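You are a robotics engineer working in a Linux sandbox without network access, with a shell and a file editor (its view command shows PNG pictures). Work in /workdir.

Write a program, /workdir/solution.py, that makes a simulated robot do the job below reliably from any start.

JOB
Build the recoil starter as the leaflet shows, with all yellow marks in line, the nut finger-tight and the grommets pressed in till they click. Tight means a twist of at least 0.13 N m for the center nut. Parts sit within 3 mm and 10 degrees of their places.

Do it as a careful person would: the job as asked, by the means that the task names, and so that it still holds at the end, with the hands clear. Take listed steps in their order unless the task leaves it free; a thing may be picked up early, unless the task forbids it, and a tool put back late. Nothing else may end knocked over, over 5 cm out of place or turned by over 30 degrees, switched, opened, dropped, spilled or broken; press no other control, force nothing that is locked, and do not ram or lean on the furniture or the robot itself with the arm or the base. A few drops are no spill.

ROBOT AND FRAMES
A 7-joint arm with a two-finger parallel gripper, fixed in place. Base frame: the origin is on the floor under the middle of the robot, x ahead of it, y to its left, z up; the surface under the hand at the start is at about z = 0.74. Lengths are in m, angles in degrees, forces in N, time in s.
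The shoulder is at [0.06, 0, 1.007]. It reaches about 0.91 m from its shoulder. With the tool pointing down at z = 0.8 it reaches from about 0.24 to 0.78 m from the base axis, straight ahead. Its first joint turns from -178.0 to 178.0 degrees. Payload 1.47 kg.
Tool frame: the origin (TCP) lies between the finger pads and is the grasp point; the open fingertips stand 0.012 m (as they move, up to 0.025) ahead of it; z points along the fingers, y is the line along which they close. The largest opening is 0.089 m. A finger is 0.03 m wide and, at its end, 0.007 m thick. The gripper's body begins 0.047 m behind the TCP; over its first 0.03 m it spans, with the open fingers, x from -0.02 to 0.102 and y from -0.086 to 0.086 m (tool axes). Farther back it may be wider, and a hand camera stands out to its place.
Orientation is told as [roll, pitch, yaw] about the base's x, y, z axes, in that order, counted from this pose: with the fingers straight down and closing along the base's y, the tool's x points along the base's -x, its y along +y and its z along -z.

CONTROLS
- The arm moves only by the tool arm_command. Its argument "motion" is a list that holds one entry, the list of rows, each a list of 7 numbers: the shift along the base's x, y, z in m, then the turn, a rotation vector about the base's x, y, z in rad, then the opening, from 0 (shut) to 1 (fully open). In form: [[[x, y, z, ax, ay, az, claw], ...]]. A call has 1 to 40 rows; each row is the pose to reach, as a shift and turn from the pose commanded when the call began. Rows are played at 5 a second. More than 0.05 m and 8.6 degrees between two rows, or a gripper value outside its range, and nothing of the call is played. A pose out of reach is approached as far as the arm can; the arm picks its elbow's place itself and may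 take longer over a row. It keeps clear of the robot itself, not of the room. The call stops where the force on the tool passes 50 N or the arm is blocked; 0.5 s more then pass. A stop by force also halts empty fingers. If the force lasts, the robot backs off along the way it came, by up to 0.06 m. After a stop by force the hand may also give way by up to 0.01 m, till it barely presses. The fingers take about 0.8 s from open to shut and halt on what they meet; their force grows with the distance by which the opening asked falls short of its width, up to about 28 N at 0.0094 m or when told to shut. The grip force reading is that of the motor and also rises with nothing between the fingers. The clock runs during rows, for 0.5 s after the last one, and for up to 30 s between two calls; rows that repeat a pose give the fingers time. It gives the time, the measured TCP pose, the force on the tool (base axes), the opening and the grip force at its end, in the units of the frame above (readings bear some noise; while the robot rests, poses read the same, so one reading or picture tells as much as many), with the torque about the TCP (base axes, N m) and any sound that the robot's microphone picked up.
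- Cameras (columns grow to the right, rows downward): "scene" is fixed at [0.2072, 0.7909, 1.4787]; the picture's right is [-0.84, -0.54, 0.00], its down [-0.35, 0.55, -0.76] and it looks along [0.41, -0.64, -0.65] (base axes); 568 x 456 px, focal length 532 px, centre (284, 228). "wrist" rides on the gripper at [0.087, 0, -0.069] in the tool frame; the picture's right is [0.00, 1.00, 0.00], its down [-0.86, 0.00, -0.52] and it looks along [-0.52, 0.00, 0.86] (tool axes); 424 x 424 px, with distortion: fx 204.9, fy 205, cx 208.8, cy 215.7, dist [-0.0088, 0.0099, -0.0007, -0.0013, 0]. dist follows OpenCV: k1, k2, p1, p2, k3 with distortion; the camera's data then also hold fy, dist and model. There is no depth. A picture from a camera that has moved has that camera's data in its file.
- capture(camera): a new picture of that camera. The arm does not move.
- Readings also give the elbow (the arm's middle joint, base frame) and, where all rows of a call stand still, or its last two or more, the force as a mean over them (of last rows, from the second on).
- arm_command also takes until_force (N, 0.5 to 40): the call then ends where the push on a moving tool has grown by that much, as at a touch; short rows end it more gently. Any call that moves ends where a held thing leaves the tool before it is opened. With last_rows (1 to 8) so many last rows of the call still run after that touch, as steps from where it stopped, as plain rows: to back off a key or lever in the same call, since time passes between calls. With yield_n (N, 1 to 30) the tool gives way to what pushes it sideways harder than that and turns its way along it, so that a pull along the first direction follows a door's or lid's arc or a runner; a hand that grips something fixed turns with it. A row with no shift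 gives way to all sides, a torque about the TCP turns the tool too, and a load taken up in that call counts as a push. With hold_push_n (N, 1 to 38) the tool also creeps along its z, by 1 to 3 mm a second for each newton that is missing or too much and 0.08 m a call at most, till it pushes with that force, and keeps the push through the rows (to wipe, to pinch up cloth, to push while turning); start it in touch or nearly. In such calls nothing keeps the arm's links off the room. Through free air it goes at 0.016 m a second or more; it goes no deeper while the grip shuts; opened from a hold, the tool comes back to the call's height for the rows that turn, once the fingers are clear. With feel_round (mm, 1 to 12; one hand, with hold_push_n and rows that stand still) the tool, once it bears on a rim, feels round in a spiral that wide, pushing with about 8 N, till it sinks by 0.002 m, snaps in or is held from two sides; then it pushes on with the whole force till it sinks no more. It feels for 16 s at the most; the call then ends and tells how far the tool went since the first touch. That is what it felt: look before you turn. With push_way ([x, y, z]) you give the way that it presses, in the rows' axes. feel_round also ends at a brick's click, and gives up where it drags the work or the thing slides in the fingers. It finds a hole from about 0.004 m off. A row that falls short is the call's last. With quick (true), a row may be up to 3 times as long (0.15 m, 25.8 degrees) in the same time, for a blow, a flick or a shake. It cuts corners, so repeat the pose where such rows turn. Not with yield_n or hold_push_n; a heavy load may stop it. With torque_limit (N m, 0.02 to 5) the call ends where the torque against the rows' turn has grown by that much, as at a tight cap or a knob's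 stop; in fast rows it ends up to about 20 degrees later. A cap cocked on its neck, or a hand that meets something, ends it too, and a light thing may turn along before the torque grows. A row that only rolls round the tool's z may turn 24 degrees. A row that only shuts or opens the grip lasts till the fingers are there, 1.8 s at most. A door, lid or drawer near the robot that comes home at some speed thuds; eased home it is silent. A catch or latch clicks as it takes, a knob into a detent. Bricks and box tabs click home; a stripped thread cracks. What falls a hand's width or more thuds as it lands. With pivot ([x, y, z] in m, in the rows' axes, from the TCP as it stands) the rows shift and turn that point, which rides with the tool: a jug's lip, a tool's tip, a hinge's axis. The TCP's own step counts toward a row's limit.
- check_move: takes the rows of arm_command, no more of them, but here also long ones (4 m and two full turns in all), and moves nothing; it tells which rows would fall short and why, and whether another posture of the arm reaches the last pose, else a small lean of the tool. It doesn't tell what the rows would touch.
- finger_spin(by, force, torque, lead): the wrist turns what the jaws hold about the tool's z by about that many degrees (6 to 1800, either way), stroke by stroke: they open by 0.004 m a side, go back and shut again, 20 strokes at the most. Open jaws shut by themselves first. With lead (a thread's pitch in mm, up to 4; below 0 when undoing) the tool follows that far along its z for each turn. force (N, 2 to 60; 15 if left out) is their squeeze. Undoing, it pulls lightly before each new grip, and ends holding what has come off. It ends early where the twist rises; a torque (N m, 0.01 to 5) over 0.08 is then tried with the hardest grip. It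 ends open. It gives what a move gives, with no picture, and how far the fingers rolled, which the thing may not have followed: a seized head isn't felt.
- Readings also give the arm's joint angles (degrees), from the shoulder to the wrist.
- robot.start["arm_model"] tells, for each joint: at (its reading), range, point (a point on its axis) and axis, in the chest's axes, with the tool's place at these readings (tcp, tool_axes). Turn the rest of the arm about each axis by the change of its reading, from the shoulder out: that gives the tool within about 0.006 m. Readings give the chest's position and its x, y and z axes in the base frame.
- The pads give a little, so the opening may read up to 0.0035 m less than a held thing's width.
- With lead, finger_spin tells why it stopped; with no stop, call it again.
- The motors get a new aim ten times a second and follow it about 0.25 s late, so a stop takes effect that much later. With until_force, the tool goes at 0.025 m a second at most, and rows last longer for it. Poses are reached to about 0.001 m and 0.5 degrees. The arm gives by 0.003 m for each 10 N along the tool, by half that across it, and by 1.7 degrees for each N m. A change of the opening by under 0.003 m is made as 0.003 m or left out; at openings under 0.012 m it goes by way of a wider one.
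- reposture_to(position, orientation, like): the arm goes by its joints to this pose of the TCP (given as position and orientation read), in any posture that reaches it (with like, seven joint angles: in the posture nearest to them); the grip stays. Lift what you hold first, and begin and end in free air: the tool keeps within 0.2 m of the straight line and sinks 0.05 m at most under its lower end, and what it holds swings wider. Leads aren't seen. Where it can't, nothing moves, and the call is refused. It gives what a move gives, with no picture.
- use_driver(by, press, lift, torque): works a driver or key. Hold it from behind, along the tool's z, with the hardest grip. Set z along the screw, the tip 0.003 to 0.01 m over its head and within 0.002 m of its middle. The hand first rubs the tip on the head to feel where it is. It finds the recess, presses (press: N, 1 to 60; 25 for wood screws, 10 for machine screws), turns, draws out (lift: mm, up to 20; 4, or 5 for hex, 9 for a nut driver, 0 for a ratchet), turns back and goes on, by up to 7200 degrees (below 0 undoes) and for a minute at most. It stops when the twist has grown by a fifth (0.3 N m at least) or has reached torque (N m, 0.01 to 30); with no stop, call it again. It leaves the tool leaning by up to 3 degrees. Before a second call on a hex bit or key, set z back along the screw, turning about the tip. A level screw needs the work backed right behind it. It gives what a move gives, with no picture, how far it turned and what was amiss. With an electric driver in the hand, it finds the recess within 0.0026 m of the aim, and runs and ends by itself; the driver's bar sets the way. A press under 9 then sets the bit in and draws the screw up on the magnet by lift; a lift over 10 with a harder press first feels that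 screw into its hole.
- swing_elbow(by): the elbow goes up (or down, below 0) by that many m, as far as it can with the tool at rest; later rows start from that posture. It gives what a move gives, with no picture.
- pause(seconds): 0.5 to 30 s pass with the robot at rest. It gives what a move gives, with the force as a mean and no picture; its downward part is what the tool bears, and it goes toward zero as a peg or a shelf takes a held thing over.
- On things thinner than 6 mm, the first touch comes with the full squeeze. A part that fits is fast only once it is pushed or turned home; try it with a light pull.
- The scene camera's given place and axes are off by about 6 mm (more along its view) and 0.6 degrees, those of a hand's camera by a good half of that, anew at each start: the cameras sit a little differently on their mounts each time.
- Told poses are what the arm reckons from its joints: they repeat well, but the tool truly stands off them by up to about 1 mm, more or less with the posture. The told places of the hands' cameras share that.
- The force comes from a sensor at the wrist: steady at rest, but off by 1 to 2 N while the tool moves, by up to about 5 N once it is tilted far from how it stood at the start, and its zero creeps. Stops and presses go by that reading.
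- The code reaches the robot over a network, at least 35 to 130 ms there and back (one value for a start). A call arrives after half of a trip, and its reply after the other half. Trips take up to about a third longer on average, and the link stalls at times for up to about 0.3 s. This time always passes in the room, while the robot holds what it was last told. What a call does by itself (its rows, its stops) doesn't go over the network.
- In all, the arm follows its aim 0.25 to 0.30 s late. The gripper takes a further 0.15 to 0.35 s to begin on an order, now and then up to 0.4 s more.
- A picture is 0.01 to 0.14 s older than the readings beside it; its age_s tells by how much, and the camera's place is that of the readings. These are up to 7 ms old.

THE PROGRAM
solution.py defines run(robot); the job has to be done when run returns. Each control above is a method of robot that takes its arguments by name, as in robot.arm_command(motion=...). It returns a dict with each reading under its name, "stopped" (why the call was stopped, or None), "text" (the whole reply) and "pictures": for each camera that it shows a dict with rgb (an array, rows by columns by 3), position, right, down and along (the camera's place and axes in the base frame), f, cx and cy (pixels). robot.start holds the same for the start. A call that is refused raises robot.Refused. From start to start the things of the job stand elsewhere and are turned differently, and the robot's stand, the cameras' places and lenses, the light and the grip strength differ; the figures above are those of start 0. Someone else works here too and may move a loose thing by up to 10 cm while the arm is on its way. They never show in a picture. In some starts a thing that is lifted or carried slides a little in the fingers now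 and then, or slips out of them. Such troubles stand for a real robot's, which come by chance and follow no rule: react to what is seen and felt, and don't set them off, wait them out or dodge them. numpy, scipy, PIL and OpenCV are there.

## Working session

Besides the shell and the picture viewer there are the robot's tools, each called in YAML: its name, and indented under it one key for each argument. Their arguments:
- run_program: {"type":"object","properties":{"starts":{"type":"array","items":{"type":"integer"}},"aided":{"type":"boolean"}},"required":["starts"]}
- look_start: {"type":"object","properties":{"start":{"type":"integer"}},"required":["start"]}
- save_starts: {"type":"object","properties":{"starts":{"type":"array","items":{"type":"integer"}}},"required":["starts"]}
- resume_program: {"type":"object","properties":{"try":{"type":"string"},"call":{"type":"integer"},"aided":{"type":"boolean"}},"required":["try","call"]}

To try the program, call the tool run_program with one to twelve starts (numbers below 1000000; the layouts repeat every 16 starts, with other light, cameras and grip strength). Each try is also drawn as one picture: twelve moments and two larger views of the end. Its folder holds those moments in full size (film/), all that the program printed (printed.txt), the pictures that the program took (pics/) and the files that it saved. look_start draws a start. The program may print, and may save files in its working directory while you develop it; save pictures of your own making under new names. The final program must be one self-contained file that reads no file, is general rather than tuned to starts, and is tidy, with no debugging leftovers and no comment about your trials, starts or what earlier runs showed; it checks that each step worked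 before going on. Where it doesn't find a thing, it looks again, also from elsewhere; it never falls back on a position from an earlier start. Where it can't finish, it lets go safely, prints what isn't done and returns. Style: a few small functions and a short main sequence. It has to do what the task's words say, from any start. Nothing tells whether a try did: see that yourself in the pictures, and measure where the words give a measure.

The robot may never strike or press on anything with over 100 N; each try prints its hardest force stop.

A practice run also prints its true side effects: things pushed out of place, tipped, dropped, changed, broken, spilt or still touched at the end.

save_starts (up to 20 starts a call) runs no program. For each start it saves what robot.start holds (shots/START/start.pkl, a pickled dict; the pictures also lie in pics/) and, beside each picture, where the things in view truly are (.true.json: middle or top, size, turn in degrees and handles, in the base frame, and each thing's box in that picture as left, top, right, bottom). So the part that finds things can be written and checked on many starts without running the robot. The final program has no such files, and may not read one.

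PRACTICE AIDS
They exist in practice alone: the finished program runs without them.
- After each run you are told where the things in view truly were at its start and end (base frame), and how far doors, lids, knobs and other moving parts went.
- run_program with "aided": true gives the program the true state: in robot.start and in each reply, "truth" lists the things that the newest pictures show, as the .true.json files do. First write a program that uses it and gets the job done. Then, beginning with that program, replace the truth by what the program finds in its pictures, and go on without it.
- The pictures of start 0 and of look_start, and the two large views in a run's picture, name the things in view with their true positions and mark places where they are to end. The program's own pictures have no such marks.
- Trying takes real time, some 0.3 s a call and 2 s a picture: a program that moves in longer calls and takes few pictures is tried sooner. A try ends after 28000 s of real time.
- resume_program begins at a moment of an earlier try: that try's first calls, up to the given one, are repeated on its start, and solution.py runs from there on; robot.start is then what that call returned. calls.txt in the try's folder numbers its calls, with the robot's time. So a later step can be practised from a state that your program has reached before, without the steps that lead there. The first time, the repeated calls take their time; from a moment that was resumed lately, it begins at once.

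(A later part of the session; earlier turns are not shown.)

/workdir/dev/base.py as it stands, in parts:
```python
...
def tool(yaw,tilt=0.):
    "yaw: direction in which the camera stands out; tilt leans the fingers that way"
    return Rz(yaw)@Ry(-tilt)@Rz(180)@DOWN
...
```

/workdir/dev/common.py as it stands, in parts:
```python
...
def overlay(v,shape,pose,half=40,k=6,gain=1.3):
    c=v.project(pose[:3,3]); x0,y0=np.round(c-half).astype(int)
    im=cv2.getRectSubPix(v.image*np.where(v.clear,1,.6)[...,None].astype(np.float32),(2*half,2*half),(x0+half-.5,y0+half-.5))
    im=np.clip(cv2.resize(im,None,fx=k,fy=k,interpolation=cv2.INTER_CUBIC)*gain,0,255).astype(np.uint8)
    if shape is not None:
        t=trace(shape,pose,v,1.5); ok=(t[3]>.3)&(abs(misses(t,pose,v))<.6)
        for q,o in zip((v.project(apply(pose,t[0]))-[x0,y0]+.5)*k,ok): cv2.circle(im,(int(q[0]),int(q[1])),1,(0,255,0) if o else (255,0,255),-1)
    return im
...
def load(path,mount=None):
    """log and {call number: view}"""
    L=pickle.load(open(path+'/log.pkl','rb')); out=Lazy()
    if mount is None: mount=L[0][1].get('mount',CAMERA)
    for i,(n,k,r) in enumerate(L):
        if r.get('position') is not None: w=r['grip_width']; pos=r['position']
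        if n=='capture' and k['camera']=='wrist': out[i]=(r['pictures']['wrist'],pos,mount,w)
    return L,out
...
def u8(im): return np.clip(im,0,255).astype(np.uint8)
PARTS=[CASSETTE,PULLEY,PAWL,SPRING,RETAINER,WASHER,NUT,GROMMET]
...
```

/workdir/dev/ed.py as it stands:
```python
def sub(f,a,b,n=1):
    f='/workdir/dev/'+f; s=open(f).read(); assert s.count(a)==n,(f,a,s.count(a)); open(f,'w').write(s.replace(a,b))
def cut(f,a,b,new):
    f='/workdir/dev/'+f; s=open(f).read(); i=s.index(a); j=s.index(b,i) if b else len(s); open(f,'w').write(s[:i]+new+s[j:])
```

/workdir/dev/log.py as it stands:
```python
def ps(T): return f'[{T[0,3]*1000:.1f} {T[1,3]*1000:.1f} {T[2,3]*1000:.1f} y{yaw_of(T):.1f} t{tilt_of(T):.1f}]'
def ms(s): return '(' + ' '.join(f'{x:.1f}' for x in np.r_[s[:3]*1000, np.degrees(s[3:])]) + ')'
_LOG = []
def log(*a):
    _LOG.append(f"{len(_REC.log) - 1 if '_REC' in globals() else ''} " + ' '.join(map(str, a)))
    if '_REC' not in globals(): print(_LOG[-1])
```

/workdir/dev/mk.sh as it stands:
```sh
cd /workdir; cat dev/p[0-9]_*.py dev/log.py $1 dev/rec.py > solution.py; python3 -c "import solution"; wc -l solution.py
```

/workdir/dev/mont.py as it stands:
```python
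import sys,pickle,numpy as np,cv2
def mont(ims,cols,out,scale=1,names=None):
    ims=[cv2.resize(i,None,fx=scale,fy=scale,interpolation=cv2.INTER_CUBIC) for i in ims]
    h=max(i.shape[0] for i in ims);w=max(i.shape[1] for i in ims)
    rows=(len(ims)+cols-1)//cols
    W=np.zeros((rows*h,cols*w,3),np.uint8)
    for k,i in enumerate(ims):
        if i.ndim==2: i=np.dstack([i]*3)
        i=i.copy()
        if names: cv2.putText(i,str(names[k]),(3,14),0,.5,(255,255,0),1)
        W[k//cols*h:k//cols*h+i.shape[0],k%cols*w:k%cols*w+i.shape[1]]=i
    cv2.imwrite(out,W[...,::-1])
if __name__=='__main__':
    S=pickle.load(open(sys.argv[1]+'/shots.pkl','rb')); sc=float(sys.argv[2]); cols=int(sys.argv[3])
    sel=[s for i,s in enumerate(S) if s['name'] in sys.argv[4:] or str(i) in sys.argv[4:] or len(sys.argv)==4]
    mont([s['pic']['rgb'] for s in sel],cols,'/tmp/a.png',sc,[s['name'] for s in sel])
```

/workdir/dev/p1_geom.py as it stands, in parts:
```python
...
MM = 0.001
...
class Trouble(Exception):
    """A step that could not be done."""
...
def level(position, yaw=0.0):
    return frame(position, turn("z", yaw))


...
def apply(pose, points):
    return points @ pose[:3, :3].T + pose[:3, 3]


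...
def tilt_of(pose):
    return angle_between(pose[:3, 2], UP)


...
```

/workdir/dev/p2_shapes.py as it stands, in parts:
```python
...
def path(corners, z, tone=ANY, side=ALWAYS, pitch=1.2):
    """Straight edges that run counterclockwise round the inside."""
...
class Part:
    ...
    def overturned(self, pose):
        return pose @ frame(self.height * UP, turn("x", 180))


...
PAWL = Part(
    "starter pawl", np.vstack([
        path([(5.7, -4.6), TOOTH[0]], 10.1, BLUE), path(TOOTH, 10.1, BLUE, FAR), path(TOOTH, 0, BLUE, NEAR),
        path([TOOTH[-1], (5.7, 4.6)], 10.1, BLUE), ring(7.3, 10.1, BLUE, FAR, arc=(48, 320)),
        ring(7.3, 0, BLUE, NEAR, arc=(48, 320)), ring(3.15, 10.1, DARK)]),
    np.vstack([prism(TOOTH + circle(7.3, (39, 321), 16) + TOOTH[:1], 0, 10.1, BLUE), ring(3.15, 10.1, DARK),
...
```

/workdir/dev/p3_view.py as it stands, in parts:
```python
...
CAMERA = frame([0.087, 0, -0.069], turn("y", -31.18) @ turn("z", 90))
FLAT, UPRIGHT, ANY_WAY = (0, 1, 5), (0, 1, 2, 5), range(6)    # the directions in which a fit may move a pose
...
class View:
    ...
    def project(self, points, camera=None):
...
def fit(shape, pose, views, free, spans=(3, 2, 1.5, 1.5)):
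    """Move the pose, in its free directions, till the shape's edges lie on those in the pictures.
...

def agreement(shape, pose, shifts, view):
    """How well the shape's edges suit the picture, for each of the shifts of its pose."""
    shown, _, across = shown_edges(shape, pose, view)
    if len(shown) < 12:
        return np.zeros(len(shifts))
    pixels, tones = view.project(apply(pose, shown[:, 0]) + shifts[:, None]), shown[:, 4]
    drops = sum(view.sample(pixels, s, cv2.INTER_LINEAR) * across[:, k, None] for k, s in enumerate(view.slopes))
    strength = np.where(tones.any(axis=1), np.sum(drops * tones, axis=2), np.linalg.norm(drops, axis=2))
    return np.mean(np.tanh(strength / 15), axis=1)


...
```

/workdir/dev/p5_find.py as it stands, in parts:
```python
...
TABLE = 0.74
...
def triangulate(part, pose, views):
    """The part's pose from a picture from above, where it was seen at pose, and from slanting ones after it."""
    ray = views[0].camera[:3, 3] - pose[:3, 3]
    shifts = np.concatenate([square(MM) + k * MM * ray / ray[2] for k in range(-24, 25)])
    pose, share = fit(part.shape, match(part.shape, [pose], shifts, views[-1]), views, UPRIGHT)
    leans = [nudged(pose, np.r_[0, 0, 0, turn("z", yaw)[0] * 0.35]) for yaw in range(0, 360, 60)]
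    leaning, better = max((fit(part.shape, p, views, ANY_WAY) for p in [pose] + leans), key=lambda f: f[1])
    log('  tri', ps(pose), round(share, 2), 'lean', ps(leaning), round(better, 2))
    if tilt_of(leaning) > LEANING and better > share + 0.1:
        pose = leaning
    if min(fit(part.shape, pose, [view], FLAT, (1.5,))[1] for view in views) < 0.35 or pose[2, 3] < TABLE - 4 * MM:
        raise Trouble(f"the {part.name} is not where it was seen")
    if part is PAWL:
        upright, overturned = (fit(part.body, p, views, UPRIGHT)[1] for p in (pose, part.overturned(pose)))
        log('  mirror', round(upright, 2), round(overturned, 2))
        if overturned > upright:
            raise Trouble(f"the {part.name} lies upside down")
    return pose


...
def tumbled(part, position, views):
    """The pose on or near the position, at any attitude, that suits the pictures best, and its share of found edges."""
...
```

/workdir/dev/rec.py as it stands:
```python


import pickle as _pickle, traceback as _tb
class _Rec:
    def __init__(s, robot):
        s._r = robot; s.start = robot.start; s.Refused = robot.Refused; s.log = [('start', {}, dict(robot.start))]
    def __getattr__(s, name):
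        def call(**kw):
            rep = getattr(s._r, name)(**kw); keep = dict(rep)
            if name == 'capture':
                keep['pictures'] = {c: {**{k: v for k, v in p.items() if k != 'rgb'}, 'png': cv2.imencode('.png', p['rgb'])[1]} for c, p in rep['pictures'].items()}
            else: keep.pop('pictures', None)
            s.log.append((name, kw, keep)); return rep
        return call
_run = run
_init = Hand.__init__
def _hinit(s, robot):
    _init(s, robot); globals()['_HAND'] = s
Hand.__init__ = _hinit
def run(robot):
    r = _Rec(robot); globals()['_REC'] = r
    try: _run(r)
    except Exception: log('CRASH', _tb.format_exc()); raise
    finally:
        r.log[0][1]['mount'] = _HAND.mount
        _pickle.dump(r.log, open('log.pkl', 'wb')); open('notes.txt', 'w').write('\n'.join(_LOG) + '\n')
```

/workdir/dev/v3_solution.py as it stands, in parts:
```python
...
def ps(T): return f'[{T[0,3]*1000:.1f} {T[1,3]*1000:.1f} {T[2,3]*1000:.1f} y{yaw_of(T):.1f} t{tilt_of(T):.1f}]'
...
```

```bash
cd /workdir; cat > /tmp/v.py <<'E'
import sys; sys.path.insert(0,'/workdir/dev')
from common import *
L,V=load('runs/023_start126')
P=level([.5851,-.1127,.7402],-18.8)
ims=[overlay(V[k],s,P,35,6) for s in (None,PAWL.shape) for k in (180,183,206)]
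top=np.hstack([u8(V[k].image[:420,:420]) for k in (180,183,382)])
cv2.imwrite('/tmp/a.png',np.vstack([top,np.hstack(ims[:3]),np.hstack(ims[3:])])[...,::-1])
E
python3 /tmp/v.py; grep -E "seen|tri |hand|check" runs/023_start126/notes.txt | sed -E 's/\[[-0-9. ]+ y[-0-9.]+ t[0-9.]+\]//g; s/\([-0-9. ]+\)//' | cut -c1-80 | tr '\n' '|'
```

```text
36   seen spring cassette [(0.79, '')]|39   tri  0.25 lean  0.25|41 !! the spring cassette is not where it was seen  0.0627 None|68   tri  0.89 lean  0.9|75   hand 0.056  0.74|82   check  0.71|92   seen rope pulley [(0.82, '')]|95   tri  0.87 lean  0.88|102   hand 0.0448  0.78|110   check  0.8|120   seen starter pawl [(0.85, ''), (0.58, ''), (0.33, '')]|123   tri  0.68 lean  0.73|130   hand 0.0141  0.46|138   check  0.67|148   seen starter pawl []|150   seen starter pawl [(0.66, ''), (0.85, '')]|153   tri  0.7 lean  0.73|160   hand 0.0141  0.38|168   check  0.63|178   seen starter pawl []|180   seen starter pawl [(0.78, '')]|183   tri  0.4 lean  0.48|206   tri  0.61 lean  0.62|214   hand 0.0141  0.75|221   check  0.73|231   seen friction spring [(0.99, '')]|234   tri  0.76 lean  0.83|241   hand 0.0216  0.66|248   check  0.72|258   seen pawl retainer [(0.73, '')]|261   tri  0.75 lean  0.74|268   hand 0.0285  0.64|276   check  0.59|286   seen copper washer [(0.95, '')]|289   tri  0.67 lean  0.75|296   hand 0.0221  0.56|303   check  0.74|324   seen center nut [(0.91, '')]|327   tri  0.93 lean  0.92|334   hand 0.0168  0.82|351   seen mounting grommet [(0.6, ''), (0.61, ''), (0.56, '')]|354   tri  0.75 lean  0.77|361   hand 0.0184  0.69|369   check  0.79|379   seen mounting grommet [(0.62, ''), (0.53, '')]|382   tri  0.75 lean  0.74|418   tri  0.71 lean  0.82|425   hand 0.0184  0.55|434   check  0.7|444   seen mounting grommet [(0.66, '')]|447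   tri  0.69 lean  0.72|454   hand 0.0184  0.66|462   check  0.77|
```

View /tmp/a.png

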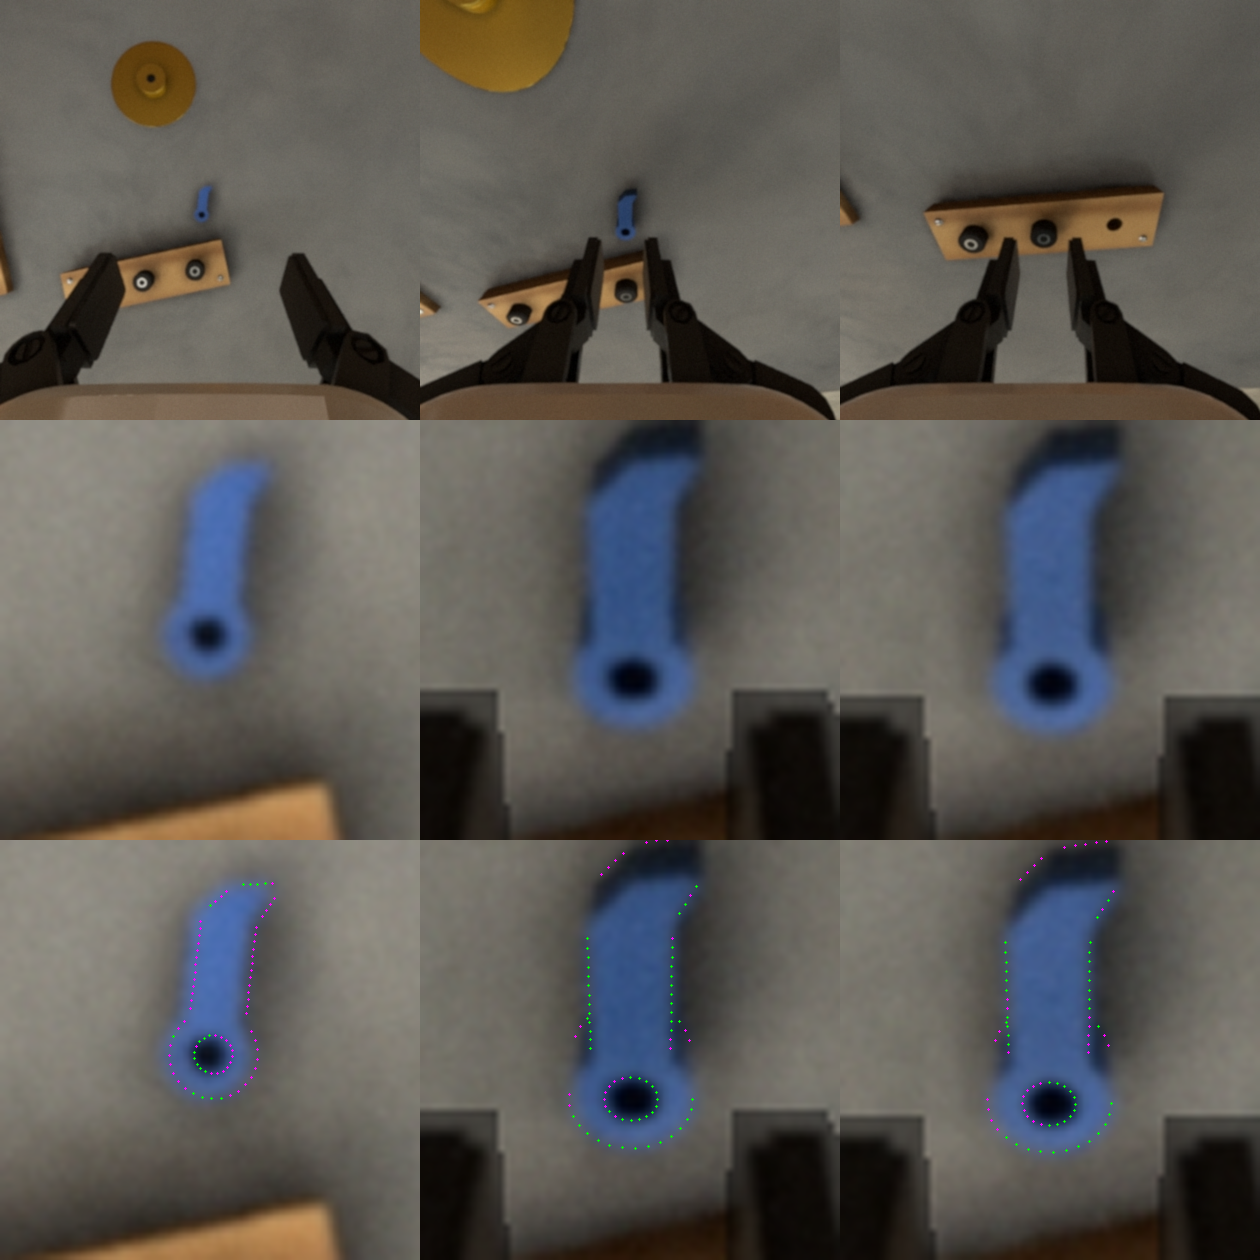

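```bash
cd /workdir; cat dev/t_tumble.py; cat > /tmp/t_m.py <<'E'
import sys,re; sys.path.insert(0,'/workdir/dev')
from common import *
log=lambda *a:None
import common; common.log=log
for run in sys.argv[1:]:
    L,V=load(run); N=open(run+'/notes.txt').read().split('\n'); out=[]
    for i,l in enumerate(N):
        if ' mirror ' in l:
            k=int(l.split()[0]); x,y,z,yaw=map(float,re.search(r'tri \[(\S+) (\S+) (\S+) y(\S+)',N[i-1]).groups())
            p=level(np.array([x,y,z])*MM,yaw); ks=[j for j in sorted(V) if j<=k]
            vs=[V[ks[-2]],V[k]]
            if np.linalg.norm(vs[0].project(p[:3,3])-212)>120 or abs(tilt_of(vs[0].tool)-149)>12: continue
            a,b=(np.mean([fit(PAWL.body,q,[v],FLAT)[1] for v in vs]) for q in (p,PAWL.overturned(p)))
            out.append(f"{' '.join(l.split()[2:])} -> {a:.2f} {b:.2f}")
    print(run[5:],' | '.join(out))
E
timeout 550 python3 /tmp/t_m.py runs/023_* runs/022_*
```

```text
exec(open('/workdir/dev/common.py').read())
import time,re
for arg in sys.argv[1:]:
    run,ns=arg.split(':'); path=glob.glob(f'/workdir/runs/{run}')[0]; L,V=load(path)
    notes=open(path+'/notes.txt').read().split('\n')
    x,y,z,yaw=[float(t) for t in re.findall(r'\[(\d+\.\d) (\d+\.\d) (\d+\.\d) y(-?\d+\.\d)',notes[0])[0]]; H=level(np.array([x,y,z])/1000,yaw)
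    for n in map(int,ns.split(',')):
        name=[l for l in notes if '==' in l and int(l.split()[0])<n][-1]; part=[p for p in PARTS if p.name in name][0]
        views=[V[i] for i in V if n-8<i<=n]; pos=apply(views[0].tool@CAMERA,np.array([0,0,.2]))
        t=time.time(); pose,share=tumbled(part,pos,views)
        if share<SURE: pose, share = max((pose, share), tumbled(part, apply(pose, part.middle), views), key=lambda f: f[1])
        tr=[(t_['centre'],t_['yaw'],t_['tilt']) for t_ in things(L[n][2]) if t_['name']==part.name and np.hypot(*(np.array(t_['centre'])-pos)[:2])<.04]
        print(run,n,np.round(pos*1000),ps(pose),round(share,2),np.round(apply(pose,part.middle)*1000),tr,round(time.time()-t))
        if share>.4:
            site=Site(apply(H,FIXTURE),[],views[0]); spot=on_table(-25,.51)
            for _ in range(2):
                try: grip,lump=plan_righting(part,pose,site,spot)
                except Trouble as e: print(e); break
                site.failed.append(grip); tool,fall=set_down_pose(part,np.linalg.inv(grip)@pose,lump.width,spot)
                print('    ',ps(grip),round(lump.width*1000),round(lump.tips*1000,1),'ov',round(site.overlap(lump,grip)*1000,1),'res',round(tilt_of(tool@np.linalg.inv(grip)@pose)),round(fall*1000))
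023_start116 0.64 0.55 -> 0.66 0.56 | 0.7 0.58 -> 0.72 0.59 | 0.65 0.53 -> 0.68 0.56
023_start121 0.71 0.59 -> 0.72 0.60 | 0.62 0.54 -> 0.67 0.56 | 0.74 0.6 -> 0.76 0.62
023_start122 0.68 0.58 -> 0.70 0.60 | 0.69 0.58 -> 0.73 0.60 | 0.67 0.6 -> 0.69 0.61
023_start123 0.68 0.55 -> 0.70 0.57 | 0.64 0.53 -> 0.67 0.55 | 0.65 0.53 -> 0.67 0.55
023_start124 0.57 0.46 -> 0.58 0.49 | 0.55 0.46 -> 0.59 0.51 | 0.58 0.47 -> 0.59 0.47
023_start125 0.7 0.57 -> 0.72 0.59 | 0.69 0.56 -> 0.73 0.59 | 0.69 0.56 -> 0.72 0.59
023_start126 0.55 0.46 -> 0.59 0.48 | 0.56 0.46 -> 0.61 0.46 | 0.32 0.33 -> 0.56 0.50
023_start127 0.69 0.58 -> 0.73 0.61 | 0.69 0.59 -> 0.72 0.60
022_start113 0.57 0.47 -> 0.58 0.46 | 0.57 0.48 -> 0.65 0.52 | 0.47 0.39 -> 0.59 0.47
022_start114 0.67 0.55 -> 0.69 0.58 | 0.63 0.54 -> 0.65 0.56 | 0.69 0.56 -> 0.72 0.58
022_start115 0.68 0.58 -> 0.70 0.60 | 0.67 0.56 -> 0.70 0.58 | 0.67 0.56 -> 0.72 0.58
022_start116 0.64 0.57 -> 0.65 0.56 | 0.68 0.57 -> 0.67 0.53 | 0.73 0.6 -> 0.71 0.61
022_start117 0.66 0.56 -> 0.69 0.60 | 0.72 0.59 -> 0.74 0.60 | 0.66 0.57 -> 0.72 0.60
022_start118 0.67 0.53 -> 0.71 0.57 | 0.65 0.55 -> 0.68 0.55 | 0.65 0.56 -> 0.72 0.60
022_start119 0.67 0.58 -> 0.70 0.59 | 0.69 0.58 -> 0.71 0.60 | 0.66 0.59 -> 0.68 0.60
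022_start120 0.62 0.52 -> 0.62 0.52 | 0.59 0.48 -> 0.61 0.51 | 0.63 0.49 -> 0.64 0.49
```

```bash
cd /workdir; cat > /tmp/e4.py <<'E'
import sys; sys.path.insert(0,'/workdir/dev')
from ed import *
sub('p3_view.py', """def agreement(""", """def support(shape, pose, views):
    \"\"\"That share for each picture, where the pose may give a little, as the arm's readings are not exact.\"\"\"
    return [fit(shape, pose, [view], FLAT, (1.5, 1.5))[1] for view in views]


def agreement(""")
cut('p5_find.py', "    if min(fit(part.shape, pose, [view], FLAT", "    return pose\n", """    if min(support(part.shape, pose, views)) < 0.35 or pose[2, 3] < TABLE - 4 * MM:
        raise Trouble(f"the {part.name} is not where it was seen")
    if part is PAWL:
        upright, overturned = (np.mean(support(part.body, p, views)) for p in (pose, part.overturned(pose)))
        log('  mirror', round(upright, 2), round(overturned, 2))
        if overturned > upright:
            raise Trouble(f"the {part.name} lies upside down")
""")
E
python3 /tmp/e4.py; sed -i 's/np.mean(\[fit(PAWL.body,q,\[v\],FLAT)\[1\] for v in vs\])/np.mean(support(PAWL.body,q,vs))/' /tmp/t_m.py; timeout 100 python3 /tmp/t_m.py runs/023_start12[46] runs/022_start113
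cat > /tmp/t_s.py <<'E'
exec(open('/workdir/dev/common.py').read())
log=lambda *a:None
for arg in sys.argv[1:]:
    run,ns=arg.split(':'); path=f'/workdir/runs/{run}'; L,V=load(path)
    notes=open(path+'/notes.txt').read().split('\n')
    for n in map(int,ns.split(',')):
        name=[l for l in notes if '==' in l and int(l.split()[0])<n][-1]; part=[p for p in PARTS if p.name in name][0]
        views=[V[i] for i in V if n-8<i<=n]; pos=apply(views[0].tool@CAMERA,np.array([0,0,.2]))
        pose,share=tumbled(part,pos,views)
        print(run,n,part.name,ps(pose),round(share,2),np.round(support(part.body,pose,views),2),round(np.mean(support(part.body,pose,views)),2),flush=True)
E
(timeout 450 python3 /tmp/t_s.py 023_start126:203,407,415 021_start111:564,572,666,674,690,698 > /tmp/o1 &  timeout 450 python3 /tmp/t_s.py 020_start103:148,216 021_start98:192,283,291 020_start106:147,171 020_start109:217 > /tmp/o2; wait); cat /tmp/o1 /tmp/o2
```

```text
023_start124 0.57 0.46 -> 0.59 0.47 | 0.55 0.46 -> 0.59 0.51 | 0.58 0.47 -> 0.60 0.48
023_start126 0.55 0.46 -> 0.60 0.51 | 0.56 0.46 -> 0.60 0.47 | 0.32 0.33 -> 0.55 0.49
022_start113 0.57 0.47 -> 0.61 0.47 | 0.57 0.48 -> 0.66 0.51 | 0.47 0.39 -> 0.59 0.49
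023_start126 203 starter pawl [585.1 -112.8 740.1 y-18.8 t1.8] 0.55 [0.69 0.58 0.55 0.61] 0.61
023_start126 407 mounting grommet [534.5 -46.7 745.1 y138.2 t0.6] 0.52 [0.57 0.49 0.52 0.51] 0.52
023_start126 415 mounting grommet [592.1 249.5 773.9 y79.6 t118.8] 0.24 [0.21 0.18 0.14 0.43] 0.24
021_start111 564 mounting grommet [536.2 -95.6 756.1 y-47.3 t149.8] 0.4 [0.4  0.47 0.47 0.31] 0.41
021_start111 572 mounting grommet [716.1 82.1 740.3 y-175.3 t3.1] 0.62 [0.5  0.62 0.75 0.7 ] 0.64
021_start111 666 mounting grommet [536.4 4.8 756.3 y-14.4 t149.6] 0.41 [0.39 0.47 0.47 0.34] 0.42
021_start111 674 mounting grommet [585.8 -1.1 743.2 y-23.2 t55.1] 0.63 [0.66 0.72 0.55 0.6 ] 0.63
021_start111 690 mounting grommet [594.7 13.2 774.2 y99.1 t137.1] 0.15 [0.13 0.03 0.05 0.45] 0.17
021_start111 698 mounting grommet [598.4 -8.6 754.9 y56.6 t159.1] 0.24 [0.28 0.29 0.24 0.31] 0.28
020_start103 148 starter pawl [516.3 -202.9 746.1 y-99.3 t85.3] 0.62 [0.83 0.61 0.59 0.59] 0.65
020_start103 216 starter pawl [506.7 -219.3 745.1 y62.7 t91.1] 0.51 [0.82 0.39 0.46 0.47] 0.54
021_start98 192 friction spring [555.4 495.1 756.4 y94.4 t58.2] 0.22 [0.16 0.35 0.31 0.22] 0.26
021_start98 283 copper washer [551.2 450.0 751.1 y-69.4 t69.3] 0.46 [0.3  0.14 0.93 0.65] 0.5
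021_start98 291 copper washer [635.9 232.9 791.6 y-72.8 t5.3] 0.84 [0.9  0.83 0.78 0.78] 0.82
020_start106 147 starter pawl [618.2 73.9 740.7 y-31.0 t3.5] 0.52 [0.76 0.45 0.49 0.55] 0.56
020_start106 171 starter pawl [616.4 87.4 802.8 y1.7 t78.2] 0.18 [0.04 0.03 0.23 0.42] 0.18
020_start109 217 starter pawl [588.2 -122.5 776.1 y91.8 t18.7] 0.07 [0.01 0.   0.26 0.02] 0.07
```

```bash
cd /workdir; sed -i 's/^WHICH = .*/WHICH = lambda r: [r.choice([1, 2]), r.choice([3, 4, 5]), r.choice([6, 7]), r.choice([8, 9]), r.choice([10, 11, 12])]/' dev/drop.py; sh dev/mk.sh dev/drop.py
```

```text
1368 solution.py
```

run_program:
  starts: [128,129,130,131,132,133,134,135]
  aided: true

```text
start 128: the program ran to its end; ended at 1671 s after 883 calls; force stops 0; side effects: none; picture: runs/024_start128/film.png
truly, at the start (base frame, m): spring cassette middle [0.74, 0.005, 0.75], turned -104.0 degrees; rope pulley middle [0.721, 0.455, 0.752], turned -55.0 degrees; starter pawl middle [0.539, 0.072, 0.745], turned -95.0 degrees; starter pawl middle [0.609, 0.044, 0.745], turned -89.0 degrees; starter pawl middle [0.648, -0.002, 0.745], turned -78.0 degrees; friction spring middle [0.557, 0.5, 0.752], turned -97.0 degrees; pawl retainer middle [0.826, -0.108, 0.745], turned -121.0 degrees; copper washer middle [0.555, 0.445, 0.757], turned -90.0 degrees; center nut middle [0.555, 0.39, 0.754], turned -90.0 degrees; mounting grommet middle [0.535, 0.005, 0.755], turned -90.0 degrees; mounting grommet middle [0.535, -0.045, 0.755], turned -90.0 degrees; mounting grommet middle [0.535, -0.095, 0.755], turned -90.0 degrees
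truly, at the end (base frame, m): spring cassette middle [0.635, 0.2, 0.761], turned -90.0 degrees; rope pulley middle [0.641, 0.199, 0.775], turned -90.0 degrees; starter pawl middle [0.672, 0.167, 0.782], turned -60.0 degrees; starter pawl middle [0.597, 0.188, 0.782], turned -180.0 degrees; starter pawl middle [0.624, 0.177, 0.784], turned -32.0 degrees; pawl retainer middle [0.826, -0.108, 0.745], turned -121.0 degrees; copper washer middle [0.555, 0.445, 0.757], turned -90.0 degrees; center nut middle [0.555, 0.39, 0.754], turned -90.0 degrees; mounting grommet middle [0.535, 0.005, 0.755], turned -90.0 degrees; mounting grommet middle [0.535, -0.045, 0.755], turned -90.0 degrees; mounting grommet middle [0.535, -0.095, 0.755], turned -90.0 degrees; leaflet middle [0.947, 0.232, 0.873], turned -89.0 degrees
rope pulley: the arm hook
starter pawl: the arm hook
starter pawl: no loose starter pawl was found
starter pawl: no loose starter pawl was found
starter pawl: no loose starter pawl was found
starter pawl: no loose starter pawl was found
starter pawl: no loose starter pawl was found
starter pawl: no loose starter pawl was found
starter pawl: no loose starter pawl was found
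starter pawl: no loose starter pawl was found
starter pawl: no loose starter pawl was found
starter pawl: no loose starter pawl was found
Stopped because the starter pawl could not be fitted. Not fitted: starter pawl, friction spring, pawl retainer, copper washer, center nut, mounting grommet, mounting grommet, mounting grommet.

start 129: the program ran to its end; ended at 2146 s after 901 calls; force stops 0; side effects: none; picture: runs/024_start129/film.png
truly, at the start (base frame, m): spring cassette middle [0.712, 0.004, 0.75], turned -106.0 degrees; rope pulley middle [0.673, 0.443, 0.752], turned -87.0 degrees; starter pawl middle [0.616, 0.02, 0.745], turned -78.0 degrees; starter pawl middle [0.619, -0.045, 0.745], turned -111.0 degrees; starter pawl middle [0.629, -0.113, 0.745], turned -77.0 degrees; friction spring middle [0.555, 0.5, 0.752], turned -90.0 degrees; pawl retainer middle [0.765, -0.128, 0.745], turned -86.0 degrees; copper washer middle [0.555, 0.445, 0.757], turned -90.0 degrees; center nut middle [0.555, 0.39, 0.754], turned -85.0 degrees; mounting grommet middle [0.535, 0.005, 0.755], turned -90.0 degrees; mounting grommet middle [0.535, -0.045, 0.755], turned -90.0 degrees; mounting grommet middle [0.535, -0.095, 0.755], turned -90.0 degrees
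truly, at the end (base frame, m): rope pulley middle [0.64, 0.2, 0.775], turned -90.0 degrees; starter pawl middle [0.671, 0.167, 0.782], turned -59.0 degrees; starter pawl middle [0.597, 0.188, 0.782], turned -179.0 degrees; starter pawl middle [0.652, 0.243, 0.782], turned 61.0 degrees; pawl retainer middle [0.639, 0.2, 0.795], turned -30.0 degrees; copper washer middle [0.641, 0.2, 0.801], turned -1.0 degrees; center nut middle [0.64, 0.2, 0.808], turned -87.0 degrees; mounting grommet middle [0.594, 0.279, 0.777], turned -75.0 degrees; mounting grommet middle [0.732, 0.2, 0.777], turned -52.0 degrees; mounting grommet middle [0.594, 0.12, 0.777], turned -64.0 degrees; leaflet middle [0.966, 0.182, 0.873], turned -84.0 degrees
rope pulley: the arm hook
starter pawl: the arm hook
pawl retainer: the arm hook
copper washer: the arm hook
copper washer: the copper washer was missed
copper washer: the copper washer was missed
copper washer: the copper washer was missed
copper washer: the copper washer was missed
copper washer: the arm stopped in row 3: the held thing left the tool; the commanded pose is now the measured one
copper washer: the arm stopped in row 3: the held thing left the tool; the commanded pose is now the measured one
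mounting grommet: the arm hook
The recoil starter is built.

start 130: the program ran to its end; ended at 2227 s after 762 calls; force stops 0; side effects: none; picture: runs/024_start130/film.png
truly, at the start (base frame, m): spring cassette middle [0.718, 0.029, 0.75], turned -86.0 degrees; rope pulley middle [0.678, 0.448, 0.752], turned -89.0 degrees; starter pawl middle [0.609, -0.01, 0.745], turned -81.0 degrees; starter pawl middle [0.611, -0.055, 0.745], turned -105.0 degrees; starter pawl middle [0.615, -0.147, 0.745], turned -112.0 degrees; friction spring middle [0.555, 0.5, 0.752], turned -90.0 degrees; pawl retainer middle [0.725, -0.103, 0.745], turned -100.0 degrees; copper washer middle [0.555, 0.445, 0.757], turned -90.0 degrees; center nut middle [0.555, 0.39, 0.754], turned -90.0 degrees; mounting grommet middle [0.535, 0.005, 0.755], turned -90.0 degrees; mounting grommet middle [0.535, -0.045, 0.755], turned -90.0 degrees; mounting grommet middle [0.535, -0.095, 0.755], turned -90.0 degrees
truly, at the end (base frame, m): rope pulley middle [0.641, 0.2, 0.775], turned -90.0 degrees; starter pawl middle [0.523, -0.215, 0.745], turned -180.0 degrees; starter pawl middle [0.503, -0.208, 0.747], turned -62.0 degrees; starter pawl middle [0.615, -0.147, 0.745], turned -112.0 degrees; friction spring middle [0.555, 0.5, 0.752], turned -90.0 degrees; pawl retainer middle [0.725, -0.103, 0.745], turned -100.0 degrees; copper washer middle [0.555, 0.445, 0.757], turned -90.0 degrees; center nut middle [0.555, 0.39, 0.754], turned -90.0 degrees; mounting grommet middle [0.535, 0.005, 0.755], turned -90.0 degrees; mounting grommet middle [0.535, -0.045, 0.755], turned -90.0 degrees; mounting grommet middle [0.535, -0.095, 0.755], turned -90.0 degrees
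rope pulley: the arm hook
starter pawl: the arm hook
starter pawl: something is in the way of the fingers at the starter pawl
starter pawl: something is in the way of the fingers at the starter pawl
starter pawl: the arm stopped in row 21: the held thing left the tool; the commanded pose is now the measured one
starter pawl: something is in the way of the fingers at the starter pawl
starter pawl: something is in the way of the fingers at the starter pawl
starter pawl: something is in the way of the fingers at the starter pawl
starter pawl: something is in the way of the fingers at the starter pawl
starter pawl: the starter pawl could not be turned upright
starter pawl: the starter pawl could not be turned upright
Stopped because the starter pawl could not be fitted. Not fitted: starter pawl, starter pawl, starter pawl, friction spring, pawl retainer, copper washer, center nut, mounting grommet, mounting grommet, mounting grommet.

start 131: the program ran to its end; ended at 1848 s after 768 calls; force stops 0; side effects: none; picture: runs/024_start131/film.png
truly, at the start (base frame, m): spring cassette middle [0.74, -0.005, 0.75], turned -96.0 degrees; rope pulley middle [0.707, 0.442, 0.752], turned -85.0 degrees; starter pawl middle [0.65, 0.05, 0.745], turned -74.0 degrees; starter pawl middle [0.621, -0.019, 0.745], turned -98.0 degrees; starter pawl middle [0.618, -0.123, 0.745], turned -107.0 degrees; friction spring middle [0.555, 0.5, 0.752], turned -90.0 degrees; pawl retainer middle [0.773, -0.101, 0.745], turned -84.0 degrees; copper washer middle [0.555, 0.445, 0.757], turned -90.0 degrees; center nut middle [0.558, 0.402, 0.754], turned -85.0 degrees; mounting grommet middle [0.535, 0.005, 0.755], turned -90.0 degrees; mounting grommet middle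 [0.535, -0.045, 0.755], turned -90.0 degrees; mounting grommet middle [0.535, -0.095, 0.755], turned -90.0 degrees
truly, at the end (base frame, m): rope pulley middle [0.641, 0.2, 0.775], turned -89.0 degrees; starter pawl middle [0.653, 0.243, 0.782], turned 62.0 degrees; starter pawl middle [0.598, 0.188, 0.782], turned -179.0 degrees; starter pawl middle [0.673, 0.168, 0.782], turned -57.0 degrees; pawl retainer middle [0.641, 0.2, 0.795], turned -12.0 degrees; copper washer middle [0.64, 0.199, 0.801], turned -63.0 degrees; center nut middle [0.64, 0.2, 0.808], turned -89.0 degrees; mounting grommet middle [0.732, 0.2, 0.777], turned -86.0 degrees; mounting grommet middle [0.594, 0.279, 0.777], turned -53.0 degrees; mounting grommet middle [0.594, 0.12, 0.777], turned -50.0 degrees; leaflet middle [0.933, 0.212, 0.873], turned -97.0 degrees
spring cassette: the arm hook
starter pawl: the arm hook
pawl retainer: the arm hook
center nut: the arm hook
mounting grommet: the arm hook
The recoil starter is built.

start 132: the program ran to its end; ended at 1875 s after 797 calls; force stops 0; side effects: none; picture: runs/024_start132/film.png
truly, at the start (base frame, m): spring cassette middle [0.744, 0.033, 0.75], turned -90.0 degrees; rope pulley middle [0.687, 0.413, 0.752], turned -95.0 degrees; starter pawl middle [0.659, 0.06, 0.745], turned -111.0 degrees; starter pawl middle [0.664, -0.03, 0.745], turned -108.0 degrees; starter pawl middle [0.617, -0.088, 0.745], turned -98.0 degrees; friction spring middle [0.555, 0.5, 0.752], turned -90.0 degrees; pawl retainer middle [0.743, -0.125, 0.745], turned -90.0 degrees; copper washer middle [0.555, 0.445, 0.757], turned -90.0 degrees; center nut middle [0.56, 0.404, 0.754], turned -91.0 degrees; mounting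 grommet middle [0.535, 0.005, 0.755], turned -90.0 degrees; mounting grommet middle [0.535, -0.045, 0.755], turned -90.0 degrees; mounting grommet middle [0.535, -0.095, 0.755], turned -90.0 degrees
truly, at the end (base frame, m): rope pulley middle [0.641, 0.199, 0.775], turned -95.0 degrees; starter pawl middle [0.669, 0.165, 0.782], turned -64.0 degrees; starter pawl middle [0.597, 0.192, 0.782], turned 176.0 degrees; starter pawl middle [0.656, 0.241, 0.782], turned 59.0 degrees; pawl retainer middle [0.64, 0.199, 0.795], turned -136.0 degrees; copper washer middle [0.64, 0.2, 0.801], turned -95.0 degrees; center nut middle [0.64, 0.2, 0.808], turned -148.0 degrees; mounting grommet middle [0.594, 0.279, 0.777], turned -77.0 degrees; mounting grommet middle [0.594, 0.12, 0.777], turned -69.0 degrees; mounting grommet middle [0.732, 0.2, 0.777], turned -44.0 degrees; leaflet middle [0.932, 0.171, 0.873], turned -99.0 degrees
spring cassette: the arm hook
spring cassette: something is in the way of the fingers at the spring cassette
spring cassette: the spring cassette can't be gripped as it lies
starter pawl: the arm hook
pawl retainer: the arm hook
copper washer: the arm hook
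copper washer: the copper washer was missed
copper washer: the copper washer was missed
copper washer: the copper washer was missed
mounting grommet: the arm hook
The recoil starter is built.

start 133: the program ran to its end; ended at 3006 s after 1037 calls; force stops 0; side effects: none; picture: runs/024_start133/film.png
truly, at the start (base frame, m): spring cassette middle [0.748, 0.043, 0.75], turned -61.0 degrees; rope pulley middle [0.687, 0.447, 0.752], turned -82.0 degrees; starter pawl middle [0.639, 0.021, 0.745], turned -67.0 degrees; starter pawl middle [0.655, -0.046, 0.745], turned -103.0 degrees; starter pawl middle [0.68, -0.135, 0.745], turned -65.0 degrees; friction spring middle [0.555, 0.5, 0.752], turned -90.0 degrees; pawl retainer middle [0.77, -0.132, 0.745], turned -93.0 degrees; copper washer middle [0.555, 0.445, 0.757], turned -90.0 degrees; center nut middle [0.555, 0.39, 0.754], turned -90.0 degrees; mounting grommet middle [0.535, 0.005, 0.755], turned -90.0 degrees; mounting grommet middle [0.535, -0.045, 0.755], turned -90.0 degrees; mounting grommet middle [0.535, -0.095, 0.755], turned -90.0 degrees
truly, at the end (base frame, m): rope pulley middle [0.641, 0.2, 0.775], turned -90.0 degrees; starter pawl middle [0.653, 0.243, 0.782], turned 60.0 degrees; starter pawl middle [0.597, 0.189, 0.782], turned 180.0 degrees; starter pawl middle [0.672, 0.167, 0.782], turned -60.0 degrees; pawl retainer middle [0.641, 0.2, 0.795], turned -99.0 degrees; copper washer middle [0.64, 0.2, 0.801], turned -62.0 degrees; center nut middle [0.64, 0.2, 0.808], turned -28.0 degrees; mounting grommet middle [0.594, 0.28, 0.777], turned -126.0 degrees; mounting grommet middle [0.732, 0.2, 0.777], turned -63.0 degrees; mounting grommet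 middle [0.594, 0.12, 0.777], turned -65.0 degrees; leaflet middle [0.936, 0.212, 0.873], turned -84.0 degrees
rope pulley: the arm hook
starter pawl: the arm hook
starter pawl: something is in the way of the fingers at the starter pawl
starter pawl: the starter pawl is not in its seat
pawl retainer: the arm hook
center nut: the arm hook
mounting grommet: the arm hook
The recoil starter is built.

start 134: the program ran to its end; ended at 2566 s after 959 calls; force stops 0; side effects: none; picture: runs/024_start134/film.png
truly, at the start (base frame, m): spring cassette middle [0.766, 0.025, 0.75], turned -123.0 degrees; rope pulley middle [0.698, 0.418, 0.752], turned -82.0 degrees; starter pawl middle [0.689, -0.013, 0.745], turned -56.0 degrees; starter pawl middle [0.633, 0.032, 0.745], turned -83.0 degrees; starter pawl middle [0.666, -0.058, 0.745], turned -106.0 degrees; friction spring middle [0.555, 0.5, 0.752], turned -90.0 degrees; pawl retainer middle [0.802, -0.085, 0.745], turned -100.0 degrees; copper washer middle [0.555, 0.445, 0.757], turned -90.0 degrees; center nut middle [0.551, 0.407, 0.754], turned -86.0 degrees; mounting grommet middle [0.535, 0.005, 0.755], turned -90.0 degrees; mounting grommet middle [0.535, -0.045, 0.755], turned -90.0 degrees; mounting grommet middle [0.535, -0.095, 0.755], turned -90.0 degrees
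truly, at the end (base frame, m): rope pulley middle [0.641, 0.2, 0.775], turned -90.0 degrees; starter pawl middle [0.672, 0.167, 0.782], turned -60.0 degrees; starter pawl middle [0.653, 0.244, 0.782], turned 60.0 degrees; starter pawl middle [0.597, 0.189, 0.782], turned -179.0 degrees; pawl retainer middle [0.64, 0.199, 0.795], turned -160.0 degrees; copper washer middle [0.64, 0.2, 0.801], turned 166.0 degrees; center nut middle [0.64, 0.2, 0.808], turned 150.0 degrees; mounting grommet middle [0.594, 0.279, 0.777], turned 25.0 degrees; mounting grommet middle [0.594, 0.12, 0.777], turned -68.0 degrees; mounting grommet middle [0.732, 0.2, 0.777], turned -60.0 degrees; leaflet middle [0.911, 0.311, 0.873], turned -93.0 degrees
spring cassette: the arm hook
spring cassette: the spring cassette was missed
starter pawl: the arm hook
pawl retainer: the arm hook
copper washer: the arm hook
mounting grommet: the arm hook
The recoil starter is built.

start 135: the program ran to its end; ended at 1619 s after 921 calls; force stops 0; side effects: none; picture: runs/024_start135/film.png
truly, at the start (base frame, m): spring cassette middle [0.751, 0.039, 0.75], turned -77.0 degrees; rope pulley middle [0.692, 0.415, 0.752], turned -64.0 degrees; starter pawl middle [0.568, 0.059, 0.745], turned -101.0 degrees; starter pawl middle [0.624, 0.004, 0.745], turned -91.0 degrees; starter pawl middle [0.591, -0.097, 0.745], turned -88.0 degrees; friction spring middle [0.555, 0.5, 0.752], turned -90.0 degrees; pawl retainer middle [0.785, -0.111, 0.745], turned -94.0 degrees; copper washer middle [0.555, 0.445, 0.757], turned -90.0 degrees; center nut middle [0.551, 0.409, 0.754], turned -94.0 degrees; mounting grommet middle [0.535, 0.005, 0.755], turned -90.0 degrees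; mounting grommet middle [0.535, -0.045, 0.755], turned -90.0 degrees; mounting grommet middle [0.535, -0.095, 0.755], turned -90.0 degrees
truly, at the end (base frame, m): rope pulley middle [0.639, 0.2, 0.775], turned -91.0 degrees; starter pawl middle [0.671, 0.167, 0.782], turned -62.0 degrees; starter pawl middle [0.596, 0.189, 0.782], turned 180.0 degrees; starter pawl middle [0.59, 0.054, 0.746], turned -114.0 degrees; pawl retainer middle [0.785, -0.111, 0.745], turned -94.0 degrees; copper washer middle [0.555, 0.445, 0.757], turned -90.0 degrees; center nut middle [0.551, 0.409, 0.754], turned -94.0 degrees; mounting grommet middle [0.535, 0.005, 0.755], turned -90.0 degrees; mounting grommet middle [0.535, -0.045, 0.755], turned -90.0 degrees; mounting grommet middle [0.535, -0.095, 0.755], turned -90.0 degrees; leaflet middle [0.939, 0.22, 0.873], turned -90.0 degrees
spring cassette: the spring cassette is not where it was seen
rope pulley: the arm hook
starter pawl: the arm hook
starter pawl: no loose starter pawl was found
starter pawl: no loose starter pawl was found
starter pawl: no loose starter pawl was found
starter pawl: no loose starter pawl was found
starter pawl: no loose starter pawl was found
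starter pawl: no loose starter pawl was found
starter pawl: no loose starter pawl was found
starter pawl: no loose starter pawl was found
starter pawl: no loose starter pawl was found
starter pawl: no loose starter pawl was found
Stopped because the starter pawl could not be fitted. Not fitted: starter pawl, friction spring, pawl retainer, copper washer, center nut, mounting grommet, mounting grommet, mounting grommet.
```

```bash
cd /workdir; ls; wc -l dev/p*.py; cat dev/drop.py; cat dev/log.py; cat dev/rec.py; cat dev/mk.sh
```

```text
dev
pics
runs
shots
solution.py
start0
   86 dev/p1_geom.py
  158 dev/p2_shapes.py
  222 dev/p3_view.py
  137 dev/p4_hand.py
  268 dev/p5_find.py
  425 dev/p6_steps.py
 1296 total


# ---- practice hook: let parts fall during the carry
import random as _random
_D = dict(armed=False, done=set(), rng=None, n=0)
_play, _carry, _install, _examine = Hand.play, carry, install, examine
def _truth(reply):
    T = reply.get('truth') or []
    return T['things'] if isinstance(T, dict) else T
def _dplay(s, poses, **o):
    if _D['armed'] and len(poses) > 7:
        _D['armed'] = False
        k = _D['rng'].randint(3, len(poses) - 2); claw = s.claw; wide = (s.width + 0.012) / WIDEST
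        poses = (poses + [poses[-1]] * 3)[:k + 3][:40]
        rows = [[*map(float, step_between(s.aim, p)), claw if i < k - 2 else wide] for i, p in enumerate(poses)]
        s.note(s.robot.arm_command(motion=[rows]))
        _play(s, [s.aim] * 3)
        s.reply['stopped'] = 'hook'
        return False
    return _play(s, poses, **o)
Hand.play = _dplay
def carry(hand, held, seat):
    if id(seat) not in _D['done'] and _D['n'] in _D['which']:
        _D['done'].add(id(seat)); _D['armed'] = True
    _carry(hand, held, seat)
_survey = Bench.survey
def _dsurvey(s, again=0):
    views = _survey(s, again)
    T = {str(t['centre']) + f"t{t['tilt']}" for n, k, r in _REC.log[-9:] if n == 'capture' for t in _truth(r) if t['name'] == _D['part'].name}
    if not again and _D.get('started'): log('  TRUE', *sorted(T))
    _D['started'] = True
    return views
Bench.survey = _dsurvey
def install(hand, bench, seat):
    if _D['rng'] is None:
        _D['rng'] = _random.Random(int(hand.robot.start['pictures']['scene']['rgb'].sum()))
        _D['which'] = WHICH(_D['rng'])
    _D['n'] += 1; _D['part'] = seat.part; _D['started'] = False
    _install(hand, bench, seat)
WHICH = lambda r: [r.choice([1, 2]), r.choice([3, 4, 5]), r.choice([6, 7]), r.choice([8, 9]), r.choice([10, 11, 12])]
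def ps(T): return f'[{T[0,3]*1000:.1f} {T[1,3]*1000:.1f} {T[2,3]*1000:.1f} y{yaw_of(T):.1f} t{tilt_of(T):.1f}]'
def ms(s): return '(' + ' '.join(f'{x:.1f}' for x in np.r_[s[:3]*1000, np.degrees(s[3:])]) + ')'
_LOG = []
def log(*a):
    _LOG.append(f"{len(_REC.log) - 1 if '_REC' in globals() else ''} " + ' '.join(map(str, a)))
    if '_REC' not in globals(): print(_LOG[-1])


import pickle as _pickle, traceback as _tb
class _Rec:
    def __init__(s, robot):
        s._r = robot; s.start = robot.start; s.Refused = robot.Refused; s.log = [('start', {}, dict(robot.start))]
    def __getattr__(s, name):
        def call(**kw):
            rep = getattr(s._r, name)(**kw); keep = dict(rep)
            if name == 'capture':
                keep['pictures'] = {c: {**{k: v for k, v in p.items() if k != 'rgb'}, 'png': cv2.imencode('.png', p['rgb'])[1]} for c, p in rep['pictures'].items()}
            else: keep.pop('pictures', None)
            s.log.append((name, kw, keep)); return rep
        return call
_run = run
_init = Hand.__init__
def _hinit(s, robot):
    _init(s, robot); globals()['_HAND'] = s
Hand.__init__ = _hinit
def run(robot):
    r = _Rec(robot); globals()['_REC'] = r
    try: _run(r)
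    except Exception: log('CRASH', _tb.format_exc()); raise
    finally:
        r.log[0][1]['mount'] = _HAND.mount
        _pickle.dump(r.log, open('log.pkl', 'wb')); open('notes.txt', 'w').write('\n'.join(_LOG) + '\n')
cd /workdir; cat dev/p[0-9]_*.py dev/log.py $1 dev/rec.py > solution.py; python3 -c "import solution"; wc -l solution.py
```

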